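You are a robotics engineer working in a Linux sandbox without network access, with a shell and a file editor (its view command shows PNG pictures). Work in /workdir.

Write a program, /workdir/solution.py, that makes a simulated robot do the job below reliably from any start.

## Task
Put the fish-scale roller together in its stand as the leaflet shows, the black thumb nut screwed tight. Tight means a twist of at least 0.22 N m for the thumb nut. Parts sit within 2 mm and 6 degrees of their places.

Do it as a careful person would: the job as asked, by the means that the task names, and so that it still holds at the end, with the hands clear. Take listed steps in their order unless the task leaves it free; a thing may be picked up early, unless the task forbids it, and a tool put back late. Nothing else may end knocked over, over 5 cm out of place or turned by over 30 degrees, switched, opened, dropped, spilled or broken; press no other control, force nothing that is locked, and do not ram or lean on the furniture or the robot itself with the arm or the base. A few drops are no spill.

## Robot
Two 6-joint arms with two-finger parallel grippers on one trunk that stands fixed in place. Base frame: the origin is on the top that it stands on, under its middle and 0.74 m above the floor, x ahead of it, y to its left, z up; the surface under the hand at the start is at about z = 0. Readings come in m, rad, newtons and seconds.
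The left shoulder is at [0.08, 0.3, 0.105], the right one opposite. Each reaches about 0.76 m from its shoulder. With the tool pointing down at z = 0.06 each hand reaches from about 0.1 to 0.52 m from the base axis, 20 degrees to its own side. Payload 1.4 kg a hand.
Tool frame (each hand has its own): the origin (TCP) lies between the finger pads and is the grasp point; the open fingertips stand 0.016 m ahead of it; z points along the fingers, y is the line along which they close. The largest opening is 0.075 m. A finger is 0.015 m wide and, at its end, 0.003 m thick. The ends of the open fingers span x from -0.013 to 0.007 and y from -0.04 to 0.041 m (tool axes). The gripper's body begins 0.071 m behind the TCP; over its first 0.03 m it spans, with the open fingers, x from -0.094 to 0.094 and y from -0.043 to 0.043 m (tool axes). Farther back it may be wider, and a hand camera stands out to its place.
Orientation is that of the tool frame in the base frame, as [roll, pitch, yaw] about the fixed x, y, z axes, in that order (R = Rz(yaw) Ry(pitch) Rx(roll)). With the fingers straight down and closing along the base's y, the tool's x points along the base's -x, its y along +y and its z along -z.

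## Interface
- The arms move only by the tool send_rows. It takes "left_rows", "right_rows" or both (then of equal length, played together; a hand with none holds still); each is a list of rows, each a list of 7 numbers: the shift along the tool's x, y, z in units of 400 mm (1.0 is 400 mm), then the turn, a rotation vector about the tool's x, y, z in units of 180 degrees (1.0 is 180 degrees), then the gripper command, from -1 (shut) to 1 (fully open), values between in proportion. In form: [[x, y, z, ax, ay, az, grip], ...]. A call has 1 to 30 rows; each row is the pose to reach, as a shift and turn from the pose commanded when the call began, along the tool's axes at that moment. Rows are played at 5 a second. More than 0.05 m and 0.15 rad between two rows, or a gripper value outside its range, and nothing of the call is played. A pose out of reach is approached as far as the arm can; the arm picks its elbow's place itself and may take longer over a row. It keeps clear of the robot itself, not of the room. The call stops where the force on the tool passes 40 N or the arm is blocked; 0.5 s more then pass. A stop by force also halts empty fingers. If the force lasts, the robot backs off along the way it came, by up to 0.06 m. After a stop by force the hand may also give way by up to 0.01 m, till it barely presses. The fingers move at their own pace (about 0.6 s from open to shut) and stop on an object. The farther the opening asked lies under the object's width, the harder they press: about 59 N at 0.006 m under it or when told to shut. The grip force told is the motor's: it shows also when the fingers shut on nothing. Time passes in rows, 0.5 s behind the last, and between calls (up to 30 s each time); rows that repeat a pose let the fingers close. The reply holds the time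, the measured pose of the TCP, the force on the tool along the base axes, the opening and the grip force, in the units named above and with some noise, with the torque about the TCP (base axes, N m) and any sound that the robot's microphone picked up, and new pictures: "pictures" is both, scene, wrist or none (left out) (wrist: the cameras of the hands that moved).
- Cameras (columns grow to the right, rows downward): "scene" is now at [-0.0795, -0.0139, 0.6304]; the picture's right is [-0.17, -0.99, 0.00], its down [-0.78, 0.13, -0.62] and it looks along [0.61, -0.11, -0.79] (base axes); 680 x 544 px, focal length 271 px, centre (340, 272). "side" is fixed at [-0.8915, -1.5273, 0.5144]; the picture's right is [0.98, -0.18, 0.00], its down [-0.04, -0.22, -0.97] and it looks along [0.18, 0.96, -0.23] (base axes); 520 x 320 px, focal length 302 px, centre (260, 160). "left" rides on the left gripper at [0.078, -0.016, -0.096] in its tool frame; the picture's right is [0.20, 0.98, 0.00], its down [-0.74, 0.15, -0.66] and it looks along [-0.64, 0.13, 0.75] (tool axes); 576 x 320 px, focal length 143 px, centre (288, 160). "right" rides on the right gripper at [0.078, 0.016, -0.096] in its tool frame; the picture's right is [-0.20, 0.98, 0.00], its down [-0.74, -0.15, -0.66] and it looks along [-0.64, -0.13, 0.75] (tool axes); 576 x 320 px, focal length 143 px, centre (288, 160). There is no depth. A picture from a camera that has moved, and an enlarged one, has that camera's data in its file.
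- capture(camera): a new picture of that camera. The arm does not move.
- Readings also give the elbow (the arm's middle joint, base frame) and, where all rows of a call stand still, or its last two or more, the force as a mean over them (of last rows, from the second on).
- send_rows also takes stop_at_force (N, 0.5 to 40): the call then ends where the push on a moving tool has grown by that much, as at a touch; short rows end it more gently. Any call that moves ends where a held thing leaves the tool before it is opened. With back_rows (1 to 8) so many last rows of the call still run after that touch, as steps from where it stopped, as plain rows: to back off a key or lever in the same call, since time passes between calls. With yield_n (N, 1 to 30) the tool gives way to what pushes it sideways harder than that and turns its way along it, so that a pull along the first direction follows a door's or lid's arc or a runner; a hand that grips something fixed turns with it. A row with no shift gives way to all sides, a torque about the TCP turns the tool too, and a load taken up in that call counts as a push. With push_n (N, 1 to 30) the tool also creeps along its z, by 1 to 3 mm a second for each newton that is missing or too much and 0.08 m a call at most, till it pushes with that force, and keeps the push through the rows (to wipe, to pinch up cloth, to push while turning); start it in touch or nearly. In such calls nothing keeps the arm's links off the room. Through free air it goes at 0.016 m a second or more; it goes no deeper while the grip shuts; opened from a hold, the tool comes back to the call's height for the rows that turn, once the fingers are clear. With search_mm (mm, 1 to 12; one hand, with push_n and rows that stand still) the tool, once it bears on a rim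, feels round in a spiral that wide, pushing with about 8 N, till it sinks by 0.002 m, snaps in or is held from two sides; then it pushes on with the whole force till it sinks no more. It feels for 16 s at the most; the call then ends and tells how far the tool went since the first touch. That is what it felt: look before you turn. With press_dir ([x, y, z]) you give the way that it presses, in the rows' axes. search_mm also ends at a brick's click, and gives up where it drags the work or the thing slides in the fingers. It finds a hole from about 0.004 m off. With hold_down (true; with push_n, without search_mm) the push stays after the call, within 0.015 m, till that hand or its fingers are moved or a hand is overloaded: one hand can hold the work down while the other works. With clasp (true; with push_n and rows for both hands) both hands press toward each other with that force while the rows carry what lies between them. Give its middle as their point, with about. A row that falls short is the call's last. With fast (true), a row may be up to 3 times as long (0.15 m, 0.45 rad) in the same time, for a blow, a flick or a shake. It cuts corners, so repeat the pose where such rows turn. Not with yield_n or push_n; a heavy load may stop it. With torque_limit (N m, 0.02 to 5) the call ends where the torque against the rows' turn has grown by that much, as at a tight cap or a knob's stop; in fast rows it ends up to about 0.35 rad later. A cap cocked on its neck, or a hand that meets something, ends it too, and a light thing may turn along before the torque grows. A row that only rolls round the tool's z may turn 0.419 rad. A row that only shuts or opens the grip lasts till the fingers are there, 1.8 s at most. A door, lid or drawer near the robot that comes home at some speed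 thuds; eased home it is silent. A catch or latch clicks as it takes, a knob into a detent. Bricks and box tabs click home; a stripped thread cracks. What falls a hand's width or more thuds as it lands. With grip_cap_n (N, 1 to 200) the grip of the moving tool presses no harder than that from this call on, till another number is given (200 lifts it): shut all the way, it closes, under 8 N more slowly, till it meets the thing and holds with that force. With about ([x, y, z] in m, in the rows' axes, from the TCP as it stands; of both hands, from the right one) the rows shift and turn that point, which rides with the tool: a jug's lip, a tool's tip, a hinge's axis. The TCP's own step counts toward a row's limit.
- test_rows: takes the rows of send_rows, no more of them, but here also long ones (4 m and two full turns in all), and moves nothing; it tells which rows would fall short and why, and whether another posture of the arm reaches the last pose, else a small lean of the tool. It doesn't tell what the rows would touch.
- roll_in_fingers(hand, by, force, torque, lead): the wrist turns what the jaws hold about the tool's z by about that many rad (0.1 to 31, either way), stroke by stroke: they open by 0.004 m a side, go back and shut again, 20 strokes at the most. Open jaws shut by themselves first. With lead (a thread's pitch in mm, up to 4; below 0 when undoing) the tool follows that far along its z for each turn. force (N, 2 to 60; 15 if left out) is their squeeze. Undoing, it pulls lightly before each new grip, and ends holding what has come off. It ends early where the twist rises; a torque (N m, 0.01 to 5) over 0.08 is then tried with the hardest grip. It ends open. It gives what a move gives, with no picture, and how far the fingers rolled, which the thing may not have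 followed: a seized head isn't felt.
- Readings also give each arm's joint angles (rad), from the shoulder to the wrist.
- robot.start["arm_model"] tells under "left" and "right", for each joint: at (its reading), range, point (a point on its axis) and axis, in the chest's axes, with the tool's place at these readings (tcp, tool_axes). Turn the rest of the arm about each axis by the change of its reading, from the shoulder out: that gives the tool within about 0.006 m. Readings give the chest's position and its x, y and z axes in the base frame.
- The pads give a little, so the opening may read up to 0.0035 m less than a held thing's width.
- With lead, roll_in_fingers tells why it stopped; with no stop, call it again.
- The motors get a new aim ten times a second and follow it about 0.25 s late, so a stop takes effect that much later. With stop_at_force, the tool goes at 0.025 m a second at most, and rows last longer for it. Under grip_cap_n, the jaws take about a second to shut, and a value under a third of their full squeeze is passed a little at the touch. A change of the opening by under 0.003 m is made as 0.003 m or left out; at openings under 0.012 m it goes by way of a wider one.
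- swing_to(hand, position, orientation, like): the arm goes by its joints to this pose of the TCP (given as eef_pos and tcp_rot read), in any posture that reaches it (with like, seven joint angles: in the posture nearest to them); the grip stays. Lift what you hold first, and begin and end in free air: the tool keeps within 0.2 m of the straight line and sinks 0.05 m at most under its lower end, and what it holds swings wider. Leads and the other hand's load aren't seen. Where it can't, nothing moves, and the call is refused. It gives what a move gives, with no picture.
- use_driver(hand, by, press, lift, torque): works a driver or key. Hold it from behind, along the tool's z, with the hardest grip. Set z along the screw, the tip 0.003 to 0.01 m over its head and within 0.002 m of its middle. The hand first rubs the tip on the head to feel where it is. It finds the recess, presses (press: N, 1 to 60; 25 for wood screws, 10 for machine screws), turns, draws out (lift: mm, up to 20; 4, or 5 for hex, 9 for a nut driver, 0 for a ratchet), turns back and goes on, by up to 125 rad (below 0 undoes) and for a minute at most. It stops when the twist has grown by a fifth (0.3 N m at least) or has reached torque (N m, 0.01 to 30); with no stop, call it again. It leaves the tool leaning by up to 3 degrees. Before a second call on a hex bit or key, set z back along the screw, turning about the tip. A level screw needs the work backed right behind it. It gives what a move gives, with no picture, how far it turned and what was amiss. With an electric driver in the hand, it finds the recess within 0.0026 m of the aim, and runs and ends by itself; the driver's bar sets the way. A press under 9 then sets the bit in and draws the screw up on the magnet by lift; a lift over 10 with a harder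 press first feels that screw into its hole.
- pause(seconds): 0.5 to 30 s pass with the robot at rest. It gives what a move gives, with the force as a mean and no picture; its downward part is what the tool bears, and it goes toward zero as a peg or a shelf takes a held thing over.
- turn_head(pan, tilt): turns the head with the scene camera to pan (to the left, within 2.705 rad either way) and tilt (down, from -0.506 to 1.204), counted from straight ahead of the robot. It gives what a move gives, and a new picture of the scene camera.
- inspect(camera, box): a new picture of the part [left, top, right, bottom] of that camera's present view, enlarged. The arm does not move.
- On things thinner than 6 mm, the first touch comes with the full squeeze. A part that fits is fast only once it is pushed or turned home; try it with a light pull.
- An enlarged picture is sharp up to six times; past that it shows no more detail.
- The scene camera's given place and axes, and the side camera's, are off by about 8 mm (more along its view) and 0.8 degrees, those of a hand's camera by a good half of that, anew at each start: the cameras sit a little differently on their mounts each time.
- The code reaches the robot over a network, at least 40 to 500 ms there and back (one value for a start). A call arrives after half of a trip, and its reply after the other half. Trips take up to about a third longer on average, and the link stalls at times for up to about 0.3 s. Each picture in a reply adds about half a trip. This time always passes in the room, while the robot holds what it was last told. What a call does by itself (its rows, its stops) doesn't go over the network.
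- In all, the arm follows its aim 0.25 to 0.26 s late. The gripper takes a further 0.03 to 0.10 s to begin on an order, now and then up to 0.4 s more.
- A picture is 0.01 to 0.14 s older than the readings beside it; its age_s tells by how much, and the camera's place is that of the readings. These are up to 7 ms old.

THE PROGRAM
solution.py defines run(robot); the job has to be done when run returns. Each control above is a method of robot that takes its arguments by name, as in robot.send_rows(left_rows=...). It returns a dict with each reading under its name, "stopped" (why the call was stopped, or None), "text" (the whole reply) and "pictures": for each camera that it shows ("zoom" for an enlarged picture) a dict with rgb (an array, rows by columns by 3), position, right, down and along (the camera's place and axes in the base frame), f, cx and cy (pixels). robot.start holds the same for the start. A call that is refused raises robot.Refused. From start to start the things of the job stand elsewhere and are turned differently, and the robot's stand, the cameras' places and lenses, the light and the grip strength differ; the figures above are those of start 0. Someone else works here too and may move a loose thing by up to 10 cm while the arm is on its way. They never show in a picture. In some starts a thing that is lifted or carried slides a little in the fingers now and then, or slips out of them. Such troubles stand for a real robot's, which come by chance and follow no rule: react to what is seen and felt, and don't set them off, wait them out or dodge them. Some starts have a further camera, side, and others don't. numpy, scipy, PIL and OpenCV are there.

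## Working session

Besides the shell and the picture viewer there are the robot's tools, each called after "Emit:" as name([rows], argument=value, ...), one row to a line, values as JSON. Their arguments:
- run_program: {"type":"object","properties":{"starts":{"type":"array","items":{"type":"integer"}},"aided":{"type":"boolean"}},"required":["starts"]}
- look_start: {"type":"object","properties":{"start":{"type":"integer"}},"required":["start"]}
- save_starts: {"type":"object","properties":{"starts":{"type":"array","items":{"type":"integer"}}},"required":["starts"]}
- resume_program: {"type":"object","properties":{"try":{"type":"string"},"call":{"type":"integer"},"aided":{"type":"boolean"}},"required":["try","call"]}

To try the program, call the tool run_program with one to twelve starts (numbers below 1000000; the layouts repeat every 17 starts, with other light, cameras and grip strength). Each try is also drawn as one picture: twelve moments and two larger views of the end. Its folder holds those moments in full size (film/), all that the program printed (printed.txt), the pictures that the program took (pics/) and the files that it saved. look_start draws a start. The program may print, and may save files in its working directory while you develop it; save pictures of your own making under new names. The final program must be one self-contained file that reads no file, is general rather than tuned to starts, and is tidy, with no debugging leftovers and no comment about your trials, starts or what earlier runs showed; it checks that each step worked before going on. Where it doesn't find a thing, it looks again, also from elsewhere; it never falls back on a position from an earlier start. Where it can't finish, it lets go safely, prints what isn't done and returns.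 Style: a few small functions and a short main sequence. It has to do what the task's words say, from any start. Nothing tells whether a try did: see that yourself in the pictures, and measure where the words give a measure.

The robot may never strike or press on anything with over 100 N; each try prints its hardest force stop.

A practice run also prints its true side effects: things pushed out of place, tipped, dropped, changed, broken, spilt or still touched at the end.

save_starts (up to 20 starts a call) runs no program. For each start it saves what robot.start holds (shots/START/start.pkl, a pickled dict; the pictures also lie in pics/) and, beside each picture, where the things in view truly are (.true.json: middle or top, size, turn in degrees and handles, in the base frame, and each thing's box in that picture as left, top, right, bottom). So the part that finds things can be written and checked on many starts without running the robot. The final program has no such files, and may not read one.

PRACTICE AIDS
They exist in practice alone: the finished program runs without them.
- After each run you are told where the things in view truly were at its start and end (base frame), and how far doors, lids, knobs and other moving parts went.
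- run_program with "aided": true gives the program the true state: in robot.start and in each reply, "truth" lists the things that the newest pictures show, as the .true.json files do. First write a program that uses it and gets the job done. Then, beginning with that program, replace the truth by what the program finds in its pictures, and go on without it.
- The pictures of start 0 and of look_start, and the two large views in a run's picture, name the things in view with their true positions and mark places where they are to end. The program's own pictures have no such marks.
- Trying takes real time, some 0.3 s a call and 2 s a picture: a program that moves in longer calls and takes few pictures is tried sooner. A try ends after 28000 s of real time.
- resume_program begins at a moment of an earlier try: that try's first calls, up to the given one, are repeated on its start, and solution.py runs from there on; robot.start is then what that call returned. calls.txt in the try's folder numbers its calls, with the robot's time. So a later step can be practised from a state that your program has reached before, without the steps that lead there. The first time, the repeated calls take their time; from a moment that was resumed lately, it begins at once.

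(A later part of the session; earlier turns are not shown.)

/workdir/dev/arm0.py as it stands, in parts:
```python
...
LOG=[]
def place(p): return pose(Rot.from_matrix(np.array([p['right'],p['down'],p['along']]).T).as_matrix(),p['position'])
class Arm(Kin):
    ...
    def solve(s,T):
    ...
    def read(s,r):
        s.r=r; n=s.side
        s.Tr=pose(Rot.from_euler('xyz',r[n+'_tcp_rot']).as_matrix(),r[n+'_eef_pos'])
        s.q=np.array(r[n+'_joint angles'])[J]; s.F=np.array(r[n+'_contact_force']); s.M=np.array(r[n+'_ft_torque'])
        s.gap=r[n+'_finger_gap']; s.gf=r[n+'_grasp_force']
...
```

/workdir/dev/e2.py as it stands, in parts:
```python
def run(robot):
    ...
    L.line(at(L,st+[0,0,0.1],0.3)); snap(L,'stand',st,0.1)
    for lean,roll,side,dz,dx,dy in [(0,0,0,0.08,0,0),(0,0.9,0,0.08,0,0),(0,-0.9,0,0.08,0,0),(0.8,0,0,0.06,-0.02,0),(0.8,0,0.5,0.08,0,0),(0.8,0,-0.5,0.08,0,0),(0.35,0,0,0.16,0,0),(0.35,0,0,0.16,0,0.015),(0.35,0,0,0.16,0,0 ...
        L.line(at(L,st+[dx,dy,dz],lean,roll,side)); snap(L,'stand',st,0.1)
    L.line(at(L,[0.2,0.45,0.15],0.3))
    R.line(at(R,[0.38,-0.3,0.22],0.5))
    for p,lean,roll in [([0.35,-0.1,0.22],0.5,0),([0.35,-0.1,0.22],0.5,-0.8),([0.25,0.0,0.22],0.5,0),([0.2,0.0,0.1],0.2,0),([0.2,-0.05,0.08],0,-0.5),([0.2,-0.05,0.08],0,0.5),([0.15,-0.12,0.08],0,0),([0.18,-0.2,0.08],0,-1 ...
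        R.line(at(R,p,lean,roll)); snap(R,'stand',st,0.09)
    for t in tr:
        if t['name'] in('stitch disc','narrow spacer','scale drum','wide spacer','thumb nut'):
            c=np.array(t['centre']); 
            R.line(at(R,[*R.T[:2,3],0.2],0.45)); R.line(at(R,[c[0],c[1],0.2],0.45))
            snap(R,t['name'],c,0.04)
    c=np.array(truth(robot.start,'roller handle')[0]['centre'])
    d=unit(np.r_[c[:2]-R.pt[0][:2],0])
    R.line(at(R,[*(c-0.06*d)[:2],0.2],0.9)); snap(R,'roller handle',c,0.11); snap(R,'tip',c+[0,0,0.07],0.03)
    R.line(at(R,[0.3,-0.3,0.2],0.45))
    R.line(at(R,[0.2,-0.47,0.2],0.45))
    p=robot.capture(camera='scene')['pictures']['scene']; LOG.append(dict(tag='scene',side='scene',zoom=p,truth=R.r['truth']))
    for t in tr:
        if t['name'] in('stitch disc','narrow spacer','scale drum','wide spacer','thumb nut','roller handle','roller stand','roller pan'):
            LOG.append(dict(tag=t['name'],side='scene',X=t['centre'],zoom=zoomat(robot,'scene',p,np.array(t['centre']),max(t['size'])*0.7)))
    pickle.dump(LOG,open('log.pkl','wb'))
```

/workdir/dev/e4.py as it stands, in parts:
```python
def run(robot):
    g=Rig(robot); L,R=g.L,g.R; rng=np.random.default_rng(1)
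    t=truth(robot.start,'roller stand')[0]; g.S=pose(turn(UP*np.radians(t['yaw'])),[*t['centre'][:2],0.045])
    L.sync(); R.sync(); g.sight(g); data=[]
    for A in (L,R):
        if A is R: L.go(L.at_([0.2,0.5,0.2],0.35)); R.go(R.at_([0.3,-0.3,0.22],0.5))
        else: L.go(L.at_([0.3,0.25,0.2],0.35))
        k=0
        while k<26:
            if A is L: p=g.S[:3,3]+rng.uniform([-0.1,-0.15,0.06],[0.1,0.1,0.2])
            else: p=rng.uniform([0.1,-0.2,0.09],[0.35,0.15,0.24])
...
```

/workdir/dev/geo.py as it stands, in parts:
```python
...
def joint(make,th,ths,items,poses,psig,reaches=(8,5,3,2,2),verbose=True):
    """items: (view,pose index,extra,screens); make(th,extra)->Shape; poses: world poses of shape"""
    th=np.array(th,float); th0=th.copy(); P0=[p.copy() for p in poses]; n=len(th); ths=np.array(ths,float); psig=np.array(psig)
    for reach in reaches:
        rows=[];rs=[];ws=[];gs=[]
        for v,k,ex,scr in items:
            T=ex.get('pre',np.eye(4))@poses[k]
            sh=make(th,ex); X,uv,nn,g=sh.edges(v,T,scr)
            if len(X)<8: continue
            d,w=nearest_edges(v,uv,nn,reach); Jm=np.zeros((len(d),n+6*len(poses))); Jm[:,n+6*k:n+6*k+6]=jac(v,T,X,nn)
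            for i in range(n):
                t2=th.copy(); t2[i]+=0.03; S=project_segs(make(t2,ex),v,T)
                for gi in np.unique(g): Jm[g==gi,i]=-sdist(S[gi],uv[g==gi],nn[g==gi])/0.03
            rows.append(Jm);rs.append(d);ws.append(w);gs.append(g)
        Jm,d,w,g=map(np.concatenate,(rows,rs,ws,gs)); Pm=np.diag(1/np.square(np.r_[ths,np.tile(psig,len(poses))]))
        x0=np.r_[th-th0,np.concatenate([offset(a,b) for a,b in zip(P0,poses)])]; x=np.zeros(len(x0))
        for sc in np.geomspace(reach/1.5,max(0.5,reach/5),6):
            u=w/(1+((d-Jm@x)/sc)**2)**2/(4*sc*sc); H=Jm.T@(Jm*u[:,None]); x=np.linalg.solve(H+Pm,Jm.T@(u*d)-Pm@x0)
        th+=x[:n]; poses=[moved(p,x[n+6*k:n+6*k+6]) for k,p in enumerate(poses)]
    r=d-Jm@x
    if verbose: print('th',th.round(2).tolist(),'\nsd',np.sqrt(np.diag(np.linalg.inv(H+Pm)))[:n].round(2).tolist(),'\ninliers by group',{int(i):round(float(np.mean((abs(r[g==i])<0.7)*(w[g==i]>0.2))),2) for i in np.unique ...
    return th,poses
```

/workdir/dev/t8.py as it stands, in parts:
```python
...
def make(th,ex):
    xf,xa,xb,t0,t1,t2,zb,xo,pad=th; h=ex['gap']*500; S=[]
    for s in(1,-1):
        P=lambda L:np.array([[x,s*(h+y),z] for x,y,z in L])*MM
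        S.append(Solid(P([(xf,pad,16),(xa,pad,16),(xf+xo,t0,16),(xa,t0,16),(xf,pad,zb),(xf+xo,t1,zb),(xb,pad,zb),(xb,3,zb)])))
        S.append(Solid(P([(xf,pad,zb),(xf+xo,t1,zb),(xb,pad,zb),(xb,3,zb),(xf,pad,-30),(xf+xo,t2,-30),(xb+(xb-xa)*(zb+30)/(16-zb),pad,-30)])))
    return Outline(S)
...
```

View /workdir/pics/a.png

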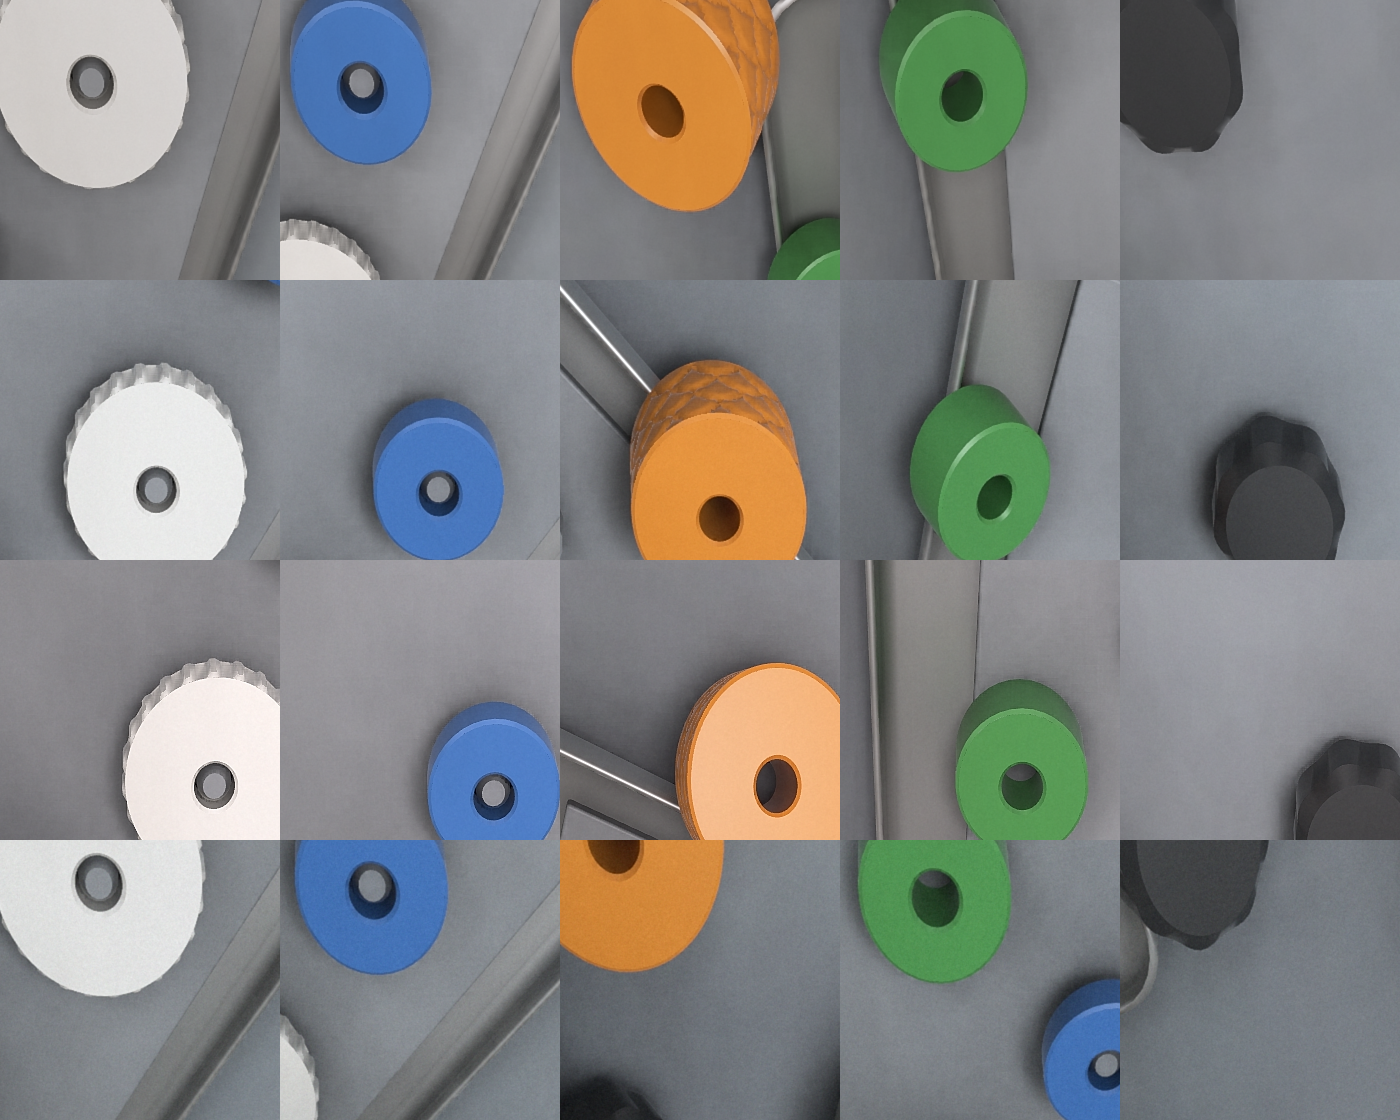

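View /workdir/pics/b.png

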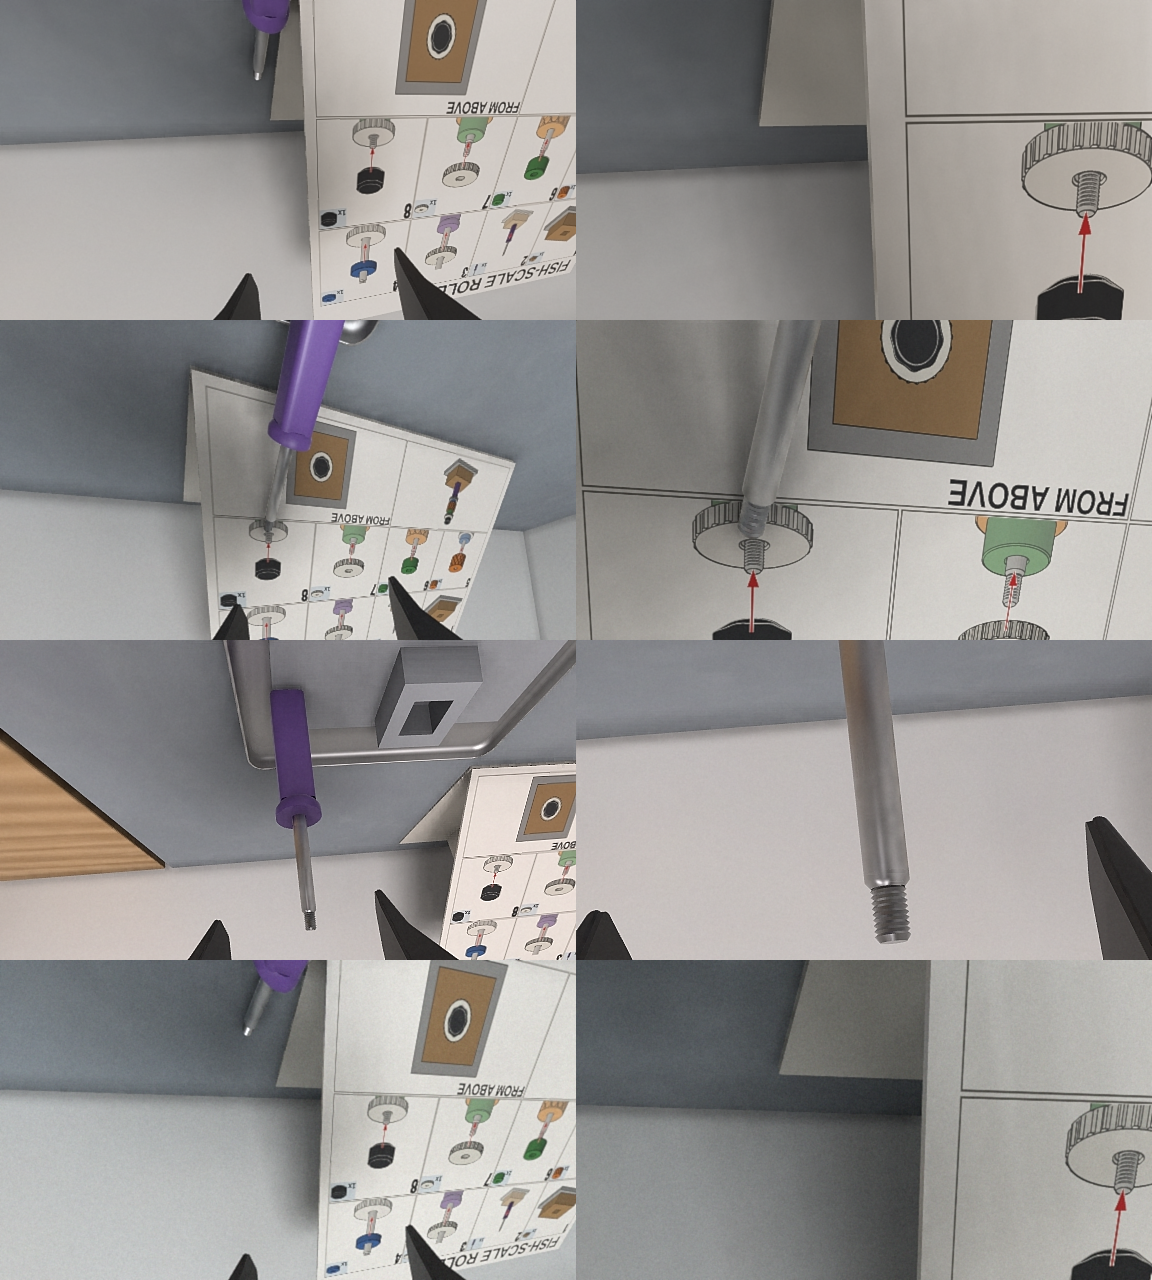

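```bash
mkdir -p /workdir/src; cd /workdir/src; cat > a_geometry.py <<'E'
"""Puts the fish-scale roller together in its stand and screws the thumb nut tight.

Things are found by fitting their outlines to pictures. Both arms and the head camera are first
calibrated against the stand; each part is then picked, measured in the hand, lined up and set down.
Poses are 4 x 4 matrices in metres; the sizes of things are written in millimetres.
"""
import cv2
import numpy as np
from scipy.optimize import least_squares
from scipy.spatial import ConvexHull
from scipy.spatial.transform import Rotation

MM = 1e-3
DEG = np.pi / 180
X, Y, Z = np.eye(3)


class Trouble(Exception):
    """A step did not work out."""


# ---------------------------------------------------------------- poses

def unit(v):
    return v / np.linalg.norm(v, axis=-1, keepdims=True)


def pose(turn=(0, 0, 0), at=(0, 0, 0)):
    """The pose, or array of poses, with this rotation vector and position."""
    turn, at = np.broadcast_arrays(np.asarray(turn, float), np.asarray(at, float))
    T = np.zeros(turn.shape[:-1] + (4, 4))
    T[..., :3, :3] = Rotation.from_rotvec(turn.reshape(-1, 3).copy()).as_matrix().reshape(turn.shape + (3,))
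    T[..., :3, 3], T[..., 3, 3] = at, 1
    return T


def spin(axis, angle):
    return pose(np.multiply.outer(angle, axis))


def shift(at):
    return pose(at=at)


def frame(axes, at):
    return pose(Rotation.from_matrix(np.transpose(axes)).as_rotvec(), at)


inv = np.linalg.inv


def apply(T, points):
    return points @ np.swapaxes(T[..., :3, :3], -1, -2) + (T[..., None, :3, 3] if T.ndim > 2 else T[:3, 3])


def moved(T, step):
    return T @ pose(step[..., :3], step[..., 3:])


def offset(A, B):
    """The turn and shift that lead from A to B, in A's axes."""
    D = inv(A) @ B
    return np.concatenate([Rotation.from_matrix(D[..., :3, :3]).as_rotvec(), D[..., :3, 3]], axis=-1)


def tilt(T):
    return np.arccos(np.clip(T[..., 2, 2], -1, 1))


# ---------------------------------------------------------------- shapes

def circle(r, z, n=48, at=(0, 0)):
    a = np.arange(n) * 2 * np.pi / n
    return np.c_[at[0] + r * np.cos(a), at[1] + r * np.sin(a), np.full(n, z)] * MM


def rectangle(a, b, z, r=0, at=(0, 0)):
    arc = np.linspace(0, np.pi / 2, 4 if r else 1)
    corners = [np.multiply(sign, (a - r, b - r)) + r * np.c_[np.cos(arc + i * np.pi / 2), np.sin(arc + i * np.pi / 2)]
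               for i, sign in enumerate([(1, 1), (-1, 1), (-1, -1), (1, -1)])]
    return np.c_[np.concatenate(corners) + at, np.full(4 * len(arc), z)] * MM


def loop(points):
    return np.stack([points, np.roll(points, -1, axis=0)], axis=1)


class Solid:
    """The convex hull of some points."""

    def __init__(self, *points):
        self.points = np.concatenate(points)
        self.planes = np.unique(ConvexHull(self.points).equations.round(7), axis=0)

    def hides(self, eye, points, slack=0.25 * MM):
        start = self.planes[:, :3] @ eye + self.planes[:, 3] + slack
        rate = (points - eye) @ self.planes[:, :3].T
        crossing = -start / np.where(abs(rate) < 1e-12, 1e-12, rate)
        return np.where(rate < 0, crossing, 0).max(1) < np.where(rate >= 0, crossing, 1).min(1).clip(max=1)


def rod(r, z0, z1, chamfer=0, n=48, at=(0, 0)):
    return Solid(*[circle(r - c, z, n, at) for c, z in ((chamfer, z0), (0, z0 + chamfer), (0, z1 - chamfer), (chamfer, z1))])


def block(a, b, z0, z1, r=0, at=(0, 0)):
    return Solid(rectangle(a, b, z0, r, at), rectangle(a, b, z1, r, at))


class Shape:
    """What a thing shows in a picture: the outlines of its solids, and its creases."""

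    def __init__(self, solids, creases=(), hidden=()):
        self.solids, self.creases, self.hidden = list(solids), list(creases), list(hidden)

    def edges(self, view, T, screens=(), gap=5):
        """Visible edge points: in the thing's frame, in the picture, and their normals there."""
        M = inv(view.T) @ T
        hulls = [cv2.convexHull(view.pixels(apply(M, s.points)).astype(np.float32), returnPoints=False)[:, 0]
                 for s in self.solids]
        lines = np.concatenate([loop(s.points[i]) for s, i in zip(self.solids, hulls)] + self.creases)
        along = np.diff(view.pixels(apply(M, lines)), axis=1)[:, 0]
        length = np.linalg.norm(along, axis=1).clip(1e-6, 1500)
        ends = np.cumsum(length)
        marks = np.arange(gap / 2, ends[-1], max(gap, ends[-1] / 900))
        i = np.searchsorted(ends, marks)
        points = lines[i, 1] + (lines[i, 0] - lines[i, 1]) * ((ends[i] - marks) / length[i])[:, None]
        seen = view.shows(apply(T, points))
        for solid in self.solids + self.hidden:
            seen[seen] = ~solid.hides(inv(M)[:3, 3], points[seen])
        for solid, P in screens:
            seen[seen] = ~solid.hides(apply(inv(P), view.T[:3, 3]), apply(inv(P) @ T, points[seen]), -1.5 * MM)
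        return points[seen], view.pixels(apply(M, points[seen])), unit(along[i[seen], ::-1] * (1, -1) + 1e-9)


E
cat > c_vision.py <<'E'
# ---------------------------------------------------------------- pictures

def camera_pose(picture):
    return frame([picture["right"], picture["down"], picture["along"]], picture["position"])


class View:
    """A picture together with the pose of its camera."""

    def __init__(self, picture, T):
        self.T, self.f = T, picture["f"]
        self.centre = np.array([picture["cx"], picture["cy"]]) - 0.5
        self.rgb = np.asarray(picture["rgb"], np.float32) / 255
        self.size = np.array(self.rgb.shape[1::-1])
        self.lab = cv2.GaussianBlur(cv2.cvtColor(self.rgb, cv2.COLOR_RGB2Lab), (0, 0), 0.7) * np.float32([1, 1.5, 1.5])

    def pixels(self, local):
        return local[..., :2] / np.maximum(local[..., 2:], 1e-3) * self.f + self.centre

    def project(self, points):
        return self.pixels(apply(inv(self.T), points))

    def shows(self, points):
        uv = self.project(points)
        return ((uv > 3) & (uv < self.size - 4)).all(-1)

    def ground(self, uv, z):
        """The points at height z that these pixels show."""
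        d = (np.asarray(uv, float) - self.centre) / self.f
        ray = np.concatenate([d, np.ones_like(d[..., :1])], axis=-1) @ self.T[:3, :3].T
        return self.T[:3, 3] + ray * (z - self.T[2, 3]) / ray[..., 2:]


def sample(image, uv):
    grid = np.float32(uv).reshape(-1, uv.shape[-2], 2)
    values = cv2.remap(image, grid[..., 0], grid[..., 1], cv2.INTER_LINEAR, borderMode=cv2.BORDER_REPLICATE)
    return values.reshape(*uv.shape[:-1], -1)


def nearest_edges(view, uv, normals, reach):
    """How far along each normal the picture has its nearest clear edge, and how clear that is."""
    steps = np.arange(-reach - 1, reach + 1.01, 0.5)
    across = uv[:, None] + steps[:, None] * normals[:, None]
    profile = sum(sample(view.lab, across + k * normals[:, None, ::-1] * (1, -1)) for k in (-1.2, 0, 1.2)) / 3
    slope = np.linalg.norm(profile[:, 2:] - profile[:, :-2], axis=2)
    before, here, after, steps = slope[:, :-2], slope[:, 1:-1], slope[:, 2:], steps[2:-2]
    peak = (here >= before) & (here >= after)
    best = np.arange(len(uv)), (peak * np.sqrt(here) * np.exp(-0.7 * (steps / reach) ** 2)).argmax(1)
    a, b, c = before[best], here[best], after[best]
    fraction = np.clip((c - a) / np.maximum(2 * b - a - c, 1e-6), -1, 1)
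    return steps[best[1]] + 0.25 * fraction, np.clip((b - 0.6) / 3, 0, 1) * peak.any(1)


def edge_rates(view, T, points, normals):
    """How the edge points move along their normals as the thing turns and shifts."""
    M = inv(view.T) @ T
    local = apply(M, points)
    rate = (np.c_[normals, -(normals * local[:, :2]).sum(1) / local[:, 2]] * view.f / local[:, 2:]) @ M[:3, :3]
    return np.c_[np.cross(points, rate), rate]


def fit(shape, views, T, reaches=(10, 6, 3, 2), spread=(0.2, 0.2, 0.2, 0.02, 0.02, 0.02), screens=()):
    """Moves a shape onto the edges in the views. Gives its pose, the share of edges that match, and the certainty."""
    guess, prior = T, np.diag(1 / np.square(spread))
    for reach in reaches:
        found = [(view, *shape.edges(view, T, screens)) for view in views]
        found = [(edge_rates(view, T, points, normals), *nearest_edges(view, uv, normals, reach))
                 for view, points, uv, normals in found if len(points) > 8]
        if not found:
            return T, 0.0, prior
        rates, miss, clear = map(np.concatenate, zip(*found))
        step, pull = np.zeros(6), prior @ offset(guess, T)
        for scale in np.geomspace(reach / 1.5, max(0.5, reach / 5), 6):
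            weight = clear / (1 + ((miss - rates @ step) / scale) ** 2) ** 2 / (2 * scale) ** 2
            certainty = rates.T @ (rates * weight[:, None]) + prior
            step = np.linalg.solve(certainty, rates.T @ (weight * miss) - pull)
        T = moved(T, step)
    return T, np.mean((abs(miss - rates @ step) < 1) & (clear > 0.2)), certainty


def slide(shape, view, T, span, screens=()):
    """Shifts a shape across the view, by up to span, to where its edges match best."""
    points, uv, normals = shape.edges(view, T, screens, gap=7)
    if len(points) <= 8:
        return T
    metres = apply(inv(view.T) @ T, points)[:, 2].mean() / view.f
    stride = max(1, span / metres / 22)
    soft = cv2.GaussianBlur(view.lab, (0, 0), 0.8 * stride)
    steps = np.arange(-span / metres, span / metres + 0.1, stride)
    shifts = np.stack(np.meshgrid(steps, steps), axis=-1).reshape(-1, 2)
    du, dv = (sample(cv2.Sobel(soft, -1, i, 1 - i) * stride / 8, uv + shifts[:, None]) for i in (1, 0))
    across = np.linalg.norm(du * normals[:, :1] + dv * normals[:, 1:], axis=2)
    along = np.linalg.norm(dv * normals[:, :1] - du * normals[:, 1:], axis=2)
    score = (np.maximum(across - 1.5 * along, 0) / (across + 1)).mean(1)
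    return shift(view.T[:3, :2] @ shifts[score.argmax()] * metres) @ T


E
cat > /workdir/dev/lib.py <<'E'
import pickle,json,sys,glob
from PIL import Image
def load_src(*names):
    for n in names:
        for f in sorted(glob.glob(f'/workdir/src/{n}_*.py')): exec(compile(open(f).read(),f,'exec'),globals())
load_src('a','b','c')
np.set_printoptions(precision=2,suppress=True,linewidth=170)
U=np.array([57.3]*3+[1000]*3)
def draw(view,items,scale=1,screens=()):
    im=cv2.resize((view.rgb*255).astype(np.uint8),None,fx=scale,fy=scale,interpolation=cv2.INTER_CUBIC)
    for shape,T,col in items:
        for u in shape.edges(view,T,screens)[1]: cv2.circle(im,tuple(np.round(((u+0.5)*scale-0.5)*16).astype(int)),10,col,-1,cv2.LINE_AA,4)
    return im
def save(ims,name='a',cols=2):
    h=max(i.shape[0] for i in ims); w=max(i.shape[1] for i in ims)
    ims=[np.pad(i,((0,h-i.shape[0]),(0,w-i.shape[1]),(0,0))) for i in ims]
    while len(ims)%cols: ims.append(ims[0]*0)
    Image.fromarray(np.vstack([np.hstack(ims[i:i+cols]) for i in range(0,len(ims),cols)])).save(f'/workdir/pics/{name}.png')
def things(s): return json.load(open(f'/workdir/shots/{s}/pics/000_scene.true.json'))['things']
def tpose(t,z=0): return pose(Z*t['yaw']*DEG,[*t['centre'][:2],z])
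def hull_lines(shape,view,T):
    M=inv(view.T)@T
    return [view.pixels(apply(M,x)) for x in [loop(s.points[cv2.convexHull(view.pixels(apply(M,s.points)).astype(np.float32),returnPoints=False)[:,0]]) for s in shape.solids]+shape.creases]
def sdist(S,E,n):
    a=S[:,0];d=S[:,1]-a; t=(((E[:,None]-a)*d).sum(2)/(d*d).sum(1).clip(1e-9)).clip(0,1)
    D=E[:,None]-(a+t[...,None]*d); j=(D*D).sum(2).argmin(1); D=D[np.arange(len(E)),j]
    return np.linalg.norm(D,axis=1)*np.sign((D*n).sum(1))
def joint(make,th,ths,items,poses,psig,reaches=(8,5,3,2,2)):
    th=np.array(th,float); th0=th.copy(); P0=[p.copy() for p in poses]; n=len(th); ths=np.array(ths,float); psig=np.array(psig)
    for reach in reaches:
        rows=[];rs=[];ws=[];gs=[]; sh=make(th); shs=[make(th+0.03*e) for e in np.eye(n)]
        for v,k,scr in items:
            T=poses[k]; P,uv,nn=sh.edges(v,T,scr)
            if len(P)<8: continue
            g=np.argmin([abs(sdist(S,uv,nn)) for S in hull_lines(sh,v,T)],0)
            d,w=nearest_edges(v,uv,nn,reach); Jm=np.zeros((len(d),n+6*len(poses))); Jm[:,n+6*k:n+6*k+6]=edge_rates(v,T,P,nn)
            S0=hull_lines(sh,v,T)
            for i in range(n):
                S=hull_lines(shs[i],v,T)
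                for gi in np.unique(g): Jm[g==gi,i]=-(sdist(S[gi],uv[g==gi],nn[g==gi])-sdist(S0[gi],uv[g==gi],nn[g==gi]))/0.03
            rows.append(Jm);rs.append(d);ws.append(w);gs.append(g)
        Jm,d,w,g=map(np.concatenate,(rows,rs,ws,gs)); Pm=np.diag(1/np.square(np.r_[ths,np.tile(psig,len(poses))]))
        x0=np.r_[th-th0,np.concatenate([offset(a,b) for a,b in zip(P0,poses)])]; x=np.zeros(len(x0))
        for sc in np.geomspace(reach/1.5,max(0.5,reach/5),6):
            u=w/(1+((d-Jm@x)/sc)**2)**2/(4*sc*sc); H=Jm.T@(Jm*u[:,None]); x=np.linalg.solve(H+Pm,Jm.T@(u*d)-Pm@x0)
        th+=x[:n]; poses=[moved(p,x[n+6*k:n+6*k+6]) for k,p in enumerate(poses)]
    r=d-Jm@x
    print('th',th.round(2).tolist(),'\nsd',np.sqrt(np.diag(inv(H+Pm)))[:n].round(2).tolist(),'\ninliers by group',{int(i):round(float(np.mean((abs(r[g==i])<0.7)*(w[g==i]>0.2))),2) for i in np.unique(g)})
    return th,poses
E
cd /workdir/dev; python3 - <<'E'
from lib import *
TOP=Shape([],[loop(rectangle(50,50,45)),loop(rectangle(12.45,12.45,45))]); ST=Shape([block(50,50,8,45)],TOP.creases)
ims=[]
for s in (3,12):
    L=pickle.load(open(f'../runs/004_start{s}/log.pkl','rb')); tr={t['name']:t for t in things(s)}
    z={l['tag']:l['zoom'] for l in L if l['side']=='scene'}
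    v=View(z['roller stand'],camera_pose(z['roller stand'])); S=tpose(tr['roller stand'])
    T=slide(ST,v,S,0.04); T,q,_=fit(ST,[v],T,(16,10,6,3,2)); T,q,_=fit(TOP,[v],T,(3,2,2)); C=S@inv(T)@v.T; print(q,offset(v.T,C)*U)
    v=View(z['roller pan'],C); P=tpose(tr['roller pan'])
    g=np.stack(np.meshgrid(np.arange(-135,135,.4),np.arange(-180,180,.4)),-1)*MM
    im=(sample(v.rgb,v.project(apply(P,np.dstack([g,np.full(g.shape[:2],0.008)]))))*255).astype(np.uint8)
    for k in range(-150,151,50):
        cv2.putText(im,str(k),(0,int((k+180)/.4)),0,.4,(255,0,0)); cv2.putText(im,'|'+str(k),(int((k+135)/.4),12),0,.4,(255,0,0))
    ims.append(im); print(apply(inv(P),C[:3,3])*1000)
    for t in things(s):
        if t['name'] in('stitch disc','narrow spacer'): print(t['name'],apply(inv(P),np.array(t['centre']))*1000)
    print(tr['roller pan'],tr['leaflet'],tr['roller stand'])
save(ims)
E
```

```text
1.0 [ -0.07   0.59   0.23   2.44   5.59 -18.13]
[-179.89 -425.78  636.45]
stitch disc [45.72 20.23 22.  ]
narrow spacer [-59.59 -44.74  23.  ]
stitch disc [-60.04  20.02  22.  ]
{'name': 'roller pan', 'centre': [0.358, -0.08, 0.016], 'size': [0.23, 0.32, 0.032], 'yaw': -77.0, 'tilt': 0, 'foot_top_z': [0.0, 0.032], 'box': [320, 213, 437, 328]} {'name': 'leaflet', 'centre': [0.58, 0.273, 0.133], 'size': [0.42, 0.193, 0.265], 'yaw': -79.0, 'tilt': 0, 'foot_top_z': [0.0, 0.265], 'box': [152, 98, 326, 235]} {'name': 'roller stand', 'centre': [0.221, 0.172, 0.023], 'size': [0.13, 0.13, 0.045], 'yaw': -23.0, 'tilt': 0, 'foot_top_z': [0.0, 0.045], 'box': [228, 277, 305, 345]}
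1.0 [-0.54  0.37  0.29 -0.18  3.26  7.77]
[-180.08 -410.83  615.11]
stitch disc [44.52 19.48 22.  ]
narrow spacer [-60.79 -45.49  23.  ]
stitch disc [-60.04  20.02  22.  ]
{'name': 'roller pan', 'centre': [0.358, -0.079, 0.016], 'size': [0.23, 0.32, 0.032], 'yaw': -77.0, 'tilt': 0, 'foot_top_z': [0.0, 0.032], 'box': [326, 206, 442, 320]} {'name': 'leaflet', 'centre': [0.561, 0.307, 0.133], 'size': [0.42, 0.193, 0.265], 'yaw': -78.0, 'tilt': 0, 'foot_top_z': [0.0, 0.265], 'box': [159, 89, 321, 231]} {'name': 'roller stand', 'centre': [0.236, 0.151, 0.023], 'size': [0.13, 0.13, 0.045], 'yaw': 143.0, 'tilt': 0, 'foot_top_z': [0.0, 0.045], 'box': [244, 261, 321, 331]}
```

View /workdir/pics/a.png

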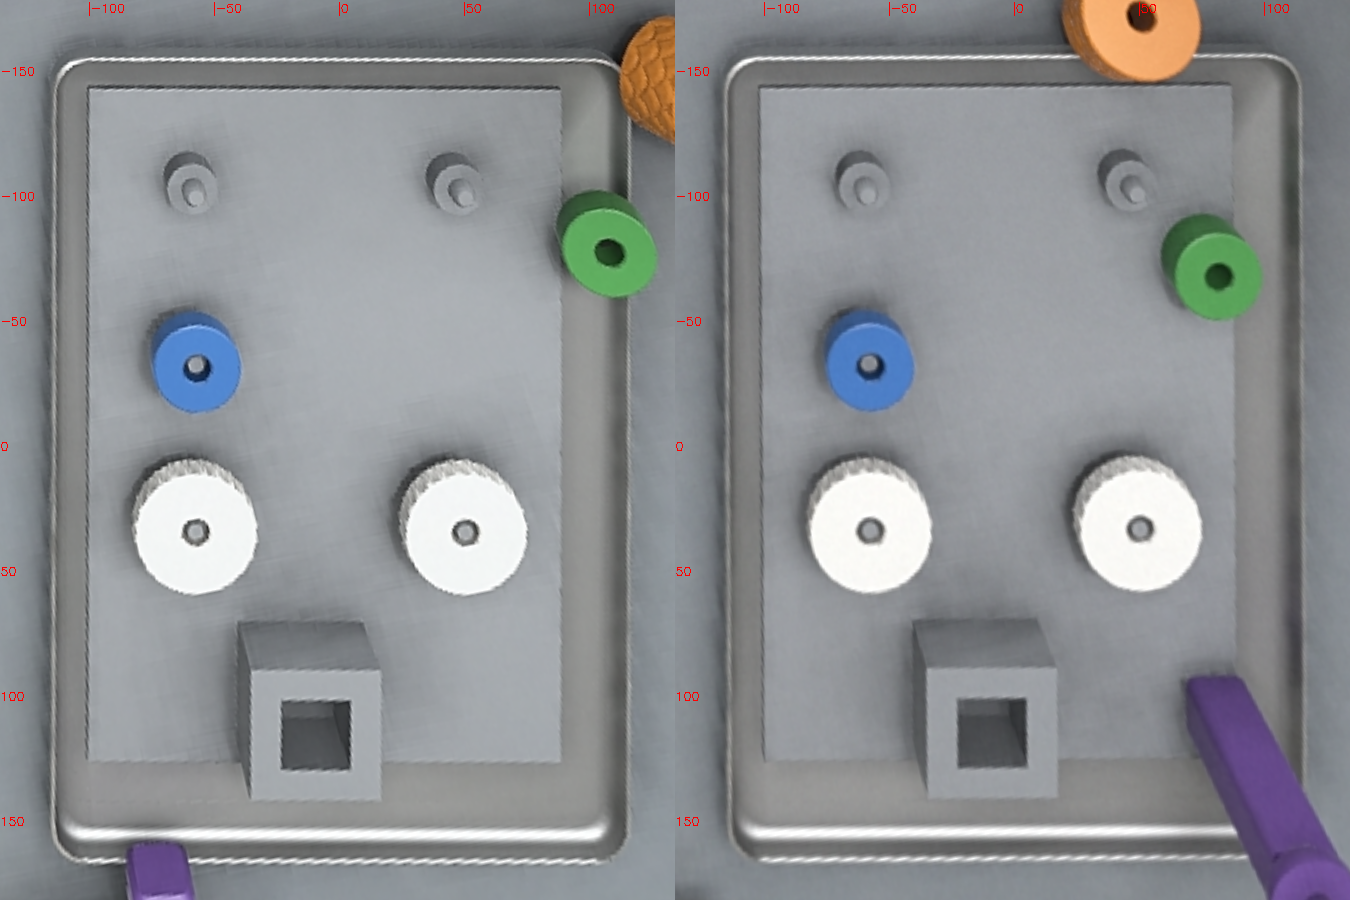

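```bash
ls /workdir/src; cd /workdir/dev; python3 - <<'E'
from lib import *
TOP=Shape([],[loop(rectangle(50,50,45)),loop(rectangle(12.45,12.45,45))]); ST=Shape([block(50,50,8,45)],TOP.creases)
ims=[]
for s in (0,1,5,8,12,16):
    d=pickle.load(open(f'../shots/{s}/start.pkl','rb')); tr={t['name']:t for t in things(s)}; p=d['pictures']['scene']
    v=View(p,camera_pose(p)); S=tpose(tr['roller stand'])
    T=slide(ST,v,S,0.04); T,q,_=fit(ST,[v],T,(3,2,2),[.01,.01,.02,.02,.02,.02]); C=S@inv(T)@v.T
    v=View(p,C); P=tpose(tr['leaflet'])
    tent=Shape([Solid(rectangle(210,96.5,0),rectangle(210,1,265))])
    tent2=Shape([],[loop(np.array([[-210,-96.5,0],[210,-96.5,0],[210,0,265],[-210,0,265]])*MM)])
    im=draw(v,[(tent,P,(255,0,0)),(tent2,P,(0,0,255))],2); c=(v.project(P[:3,3]+Z*.1)*2).astype(int)
    x0,y0=max(0,c[0]-280),max(0,c[1]-190); ims.append(im[y0:y0+400,x0:x0+560])
save(ims,cols=3)
E
```

```text
a_geometry.py
c_vision.py
```

View /workdir/pics/a.png

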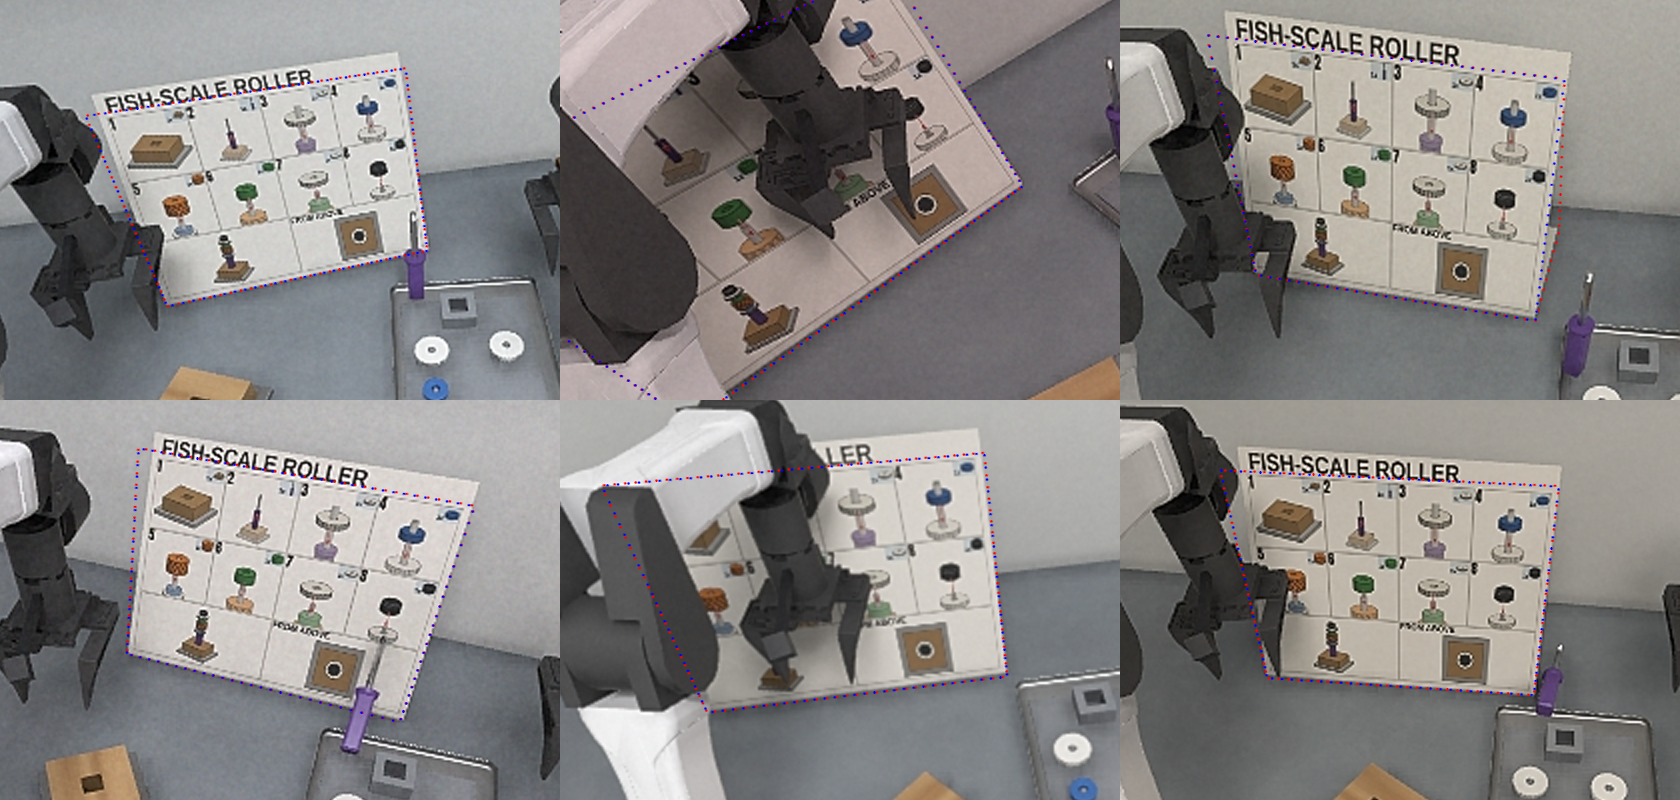

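```bash
cd /workdir/dev; cat > g1.py <<'E'
from lib import *
TOP=Shape([],[loop(rectangle(50,50,45)),loop(rectangle(12.45,12.45,45))]); ST=Shape([block(50,50,8,45)],TOP.creases)
ims=[]
d=pickle.load(open(f'../shots/8/start.pkl','rb')); tr={t['name']:t for t in things(8)}; p=d['pictures']['scene']
v=View(p,camera_pose(p)); P=tpose(tr['leaflet'])
face=Shape([],[loop(np.array([[-210,-96.5,0],[210,-96.5,0],[210,38.5,265],[-210,38.5,265]])*MM)])
P=slide(face,v,P,.04); P,q,_=fit(face,[v],P,(3,2,2),[.01,.01,.02,.02,.02,.02]); print(q)
g=np.stack(np.meshgrid(np.arange(-230,230,.7),np.arange(320,-20,-.7)),-1)*MM
im=(sample(v.rgb,v.project(apply(P,np.dstack([g[...,0],-.0965+g[...,1]*135/297,g[...,1]*265/297]))))*255).astype(np.uint8)
for k in range(0,301,50): cv2.putText(im,'_'+str(k),(0,int((320-k)/.7)),0,.4,(255,0,0))
for k in range(-200,201,50): cv2.putText(im,'|'+str(k),(int((k+230)/.7),12),0,.4,(255,0,0))
ims.append(im)
# handle
def handle(th):
    a,r,g,c0,c1,rc,ch,rs,zs,rt=th
    return Shape([block(a,a,0,c0,r),rod(rc,c0,c1,ch),rod(rs,c1,zs),rod(rt,zs,164,0.8)],[loop(circle(rc-ch,c1))])
th=[12,3,0,76,84,16,0.8,5,152,3.8]
L=pickle.load(open(f'../runs/004_start12/log.pkl','rb')); tr={t['name']:t for t in things(12)}
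H=tpose(tr['roller handle'],0.008); items=[];poses=[]
for l in L:
    if l['tag'] in('roller handle',):
        v=View(l['zoom'],camera_pose(l['zoom'])); best=(0,)
        for dz in (-.02,-.01,0,.01,.02):
          for a in (-.05,0,.05):
            T=slide(handle(th),v,shift(v.T[:3,2]*dz)@pose(v.T[:3,2]*a,H[:3,3])@shift(-H[:3,3])@H,0.03); T,q,_=fit(handle(th),[v],T,(10,6,4,3,2),[.05]*3+[.01]*3)
            if q>best[0]: best=(q,T)
        print(l['side'],best[0]); items.append((v,len(poses),())); poses.append(best[1])
    if l['tag']=='tip':
        v=View(l['zoom'],items[-1][0].T); items.append((v,len(poses)-1,()))
th,poses=joint(handle,th,[.01,2,.01,3,3,.3,.5,.5,3,.5],items,poses,[.05]*3+[.01]*3,(6,5,4,3,2,2))
for v,k,_ in items: ims.append(draw(v,[(handle(th),poses[k],(255,0,0))],1.2))
save(ims,cols=2)
E
python3 g1.py
```

```text
0.8962264150943396
right 0.9097222222222222
scene 0.7511520737327189
th [12.0, 3.89, 0.0, 76.9, 83.68, 16.14, 0.09, 5.04, 152.03, 3.74] 
sd [0.01, 0.49, 0.01, 0.38, 0.23, 0.18, 0.21, 0.04, 0.21, 0.08] 
inliers by group {0: 0.86, 1: 0.61, 2: 0.65, 3: 0.52, 4: 0.75}
```

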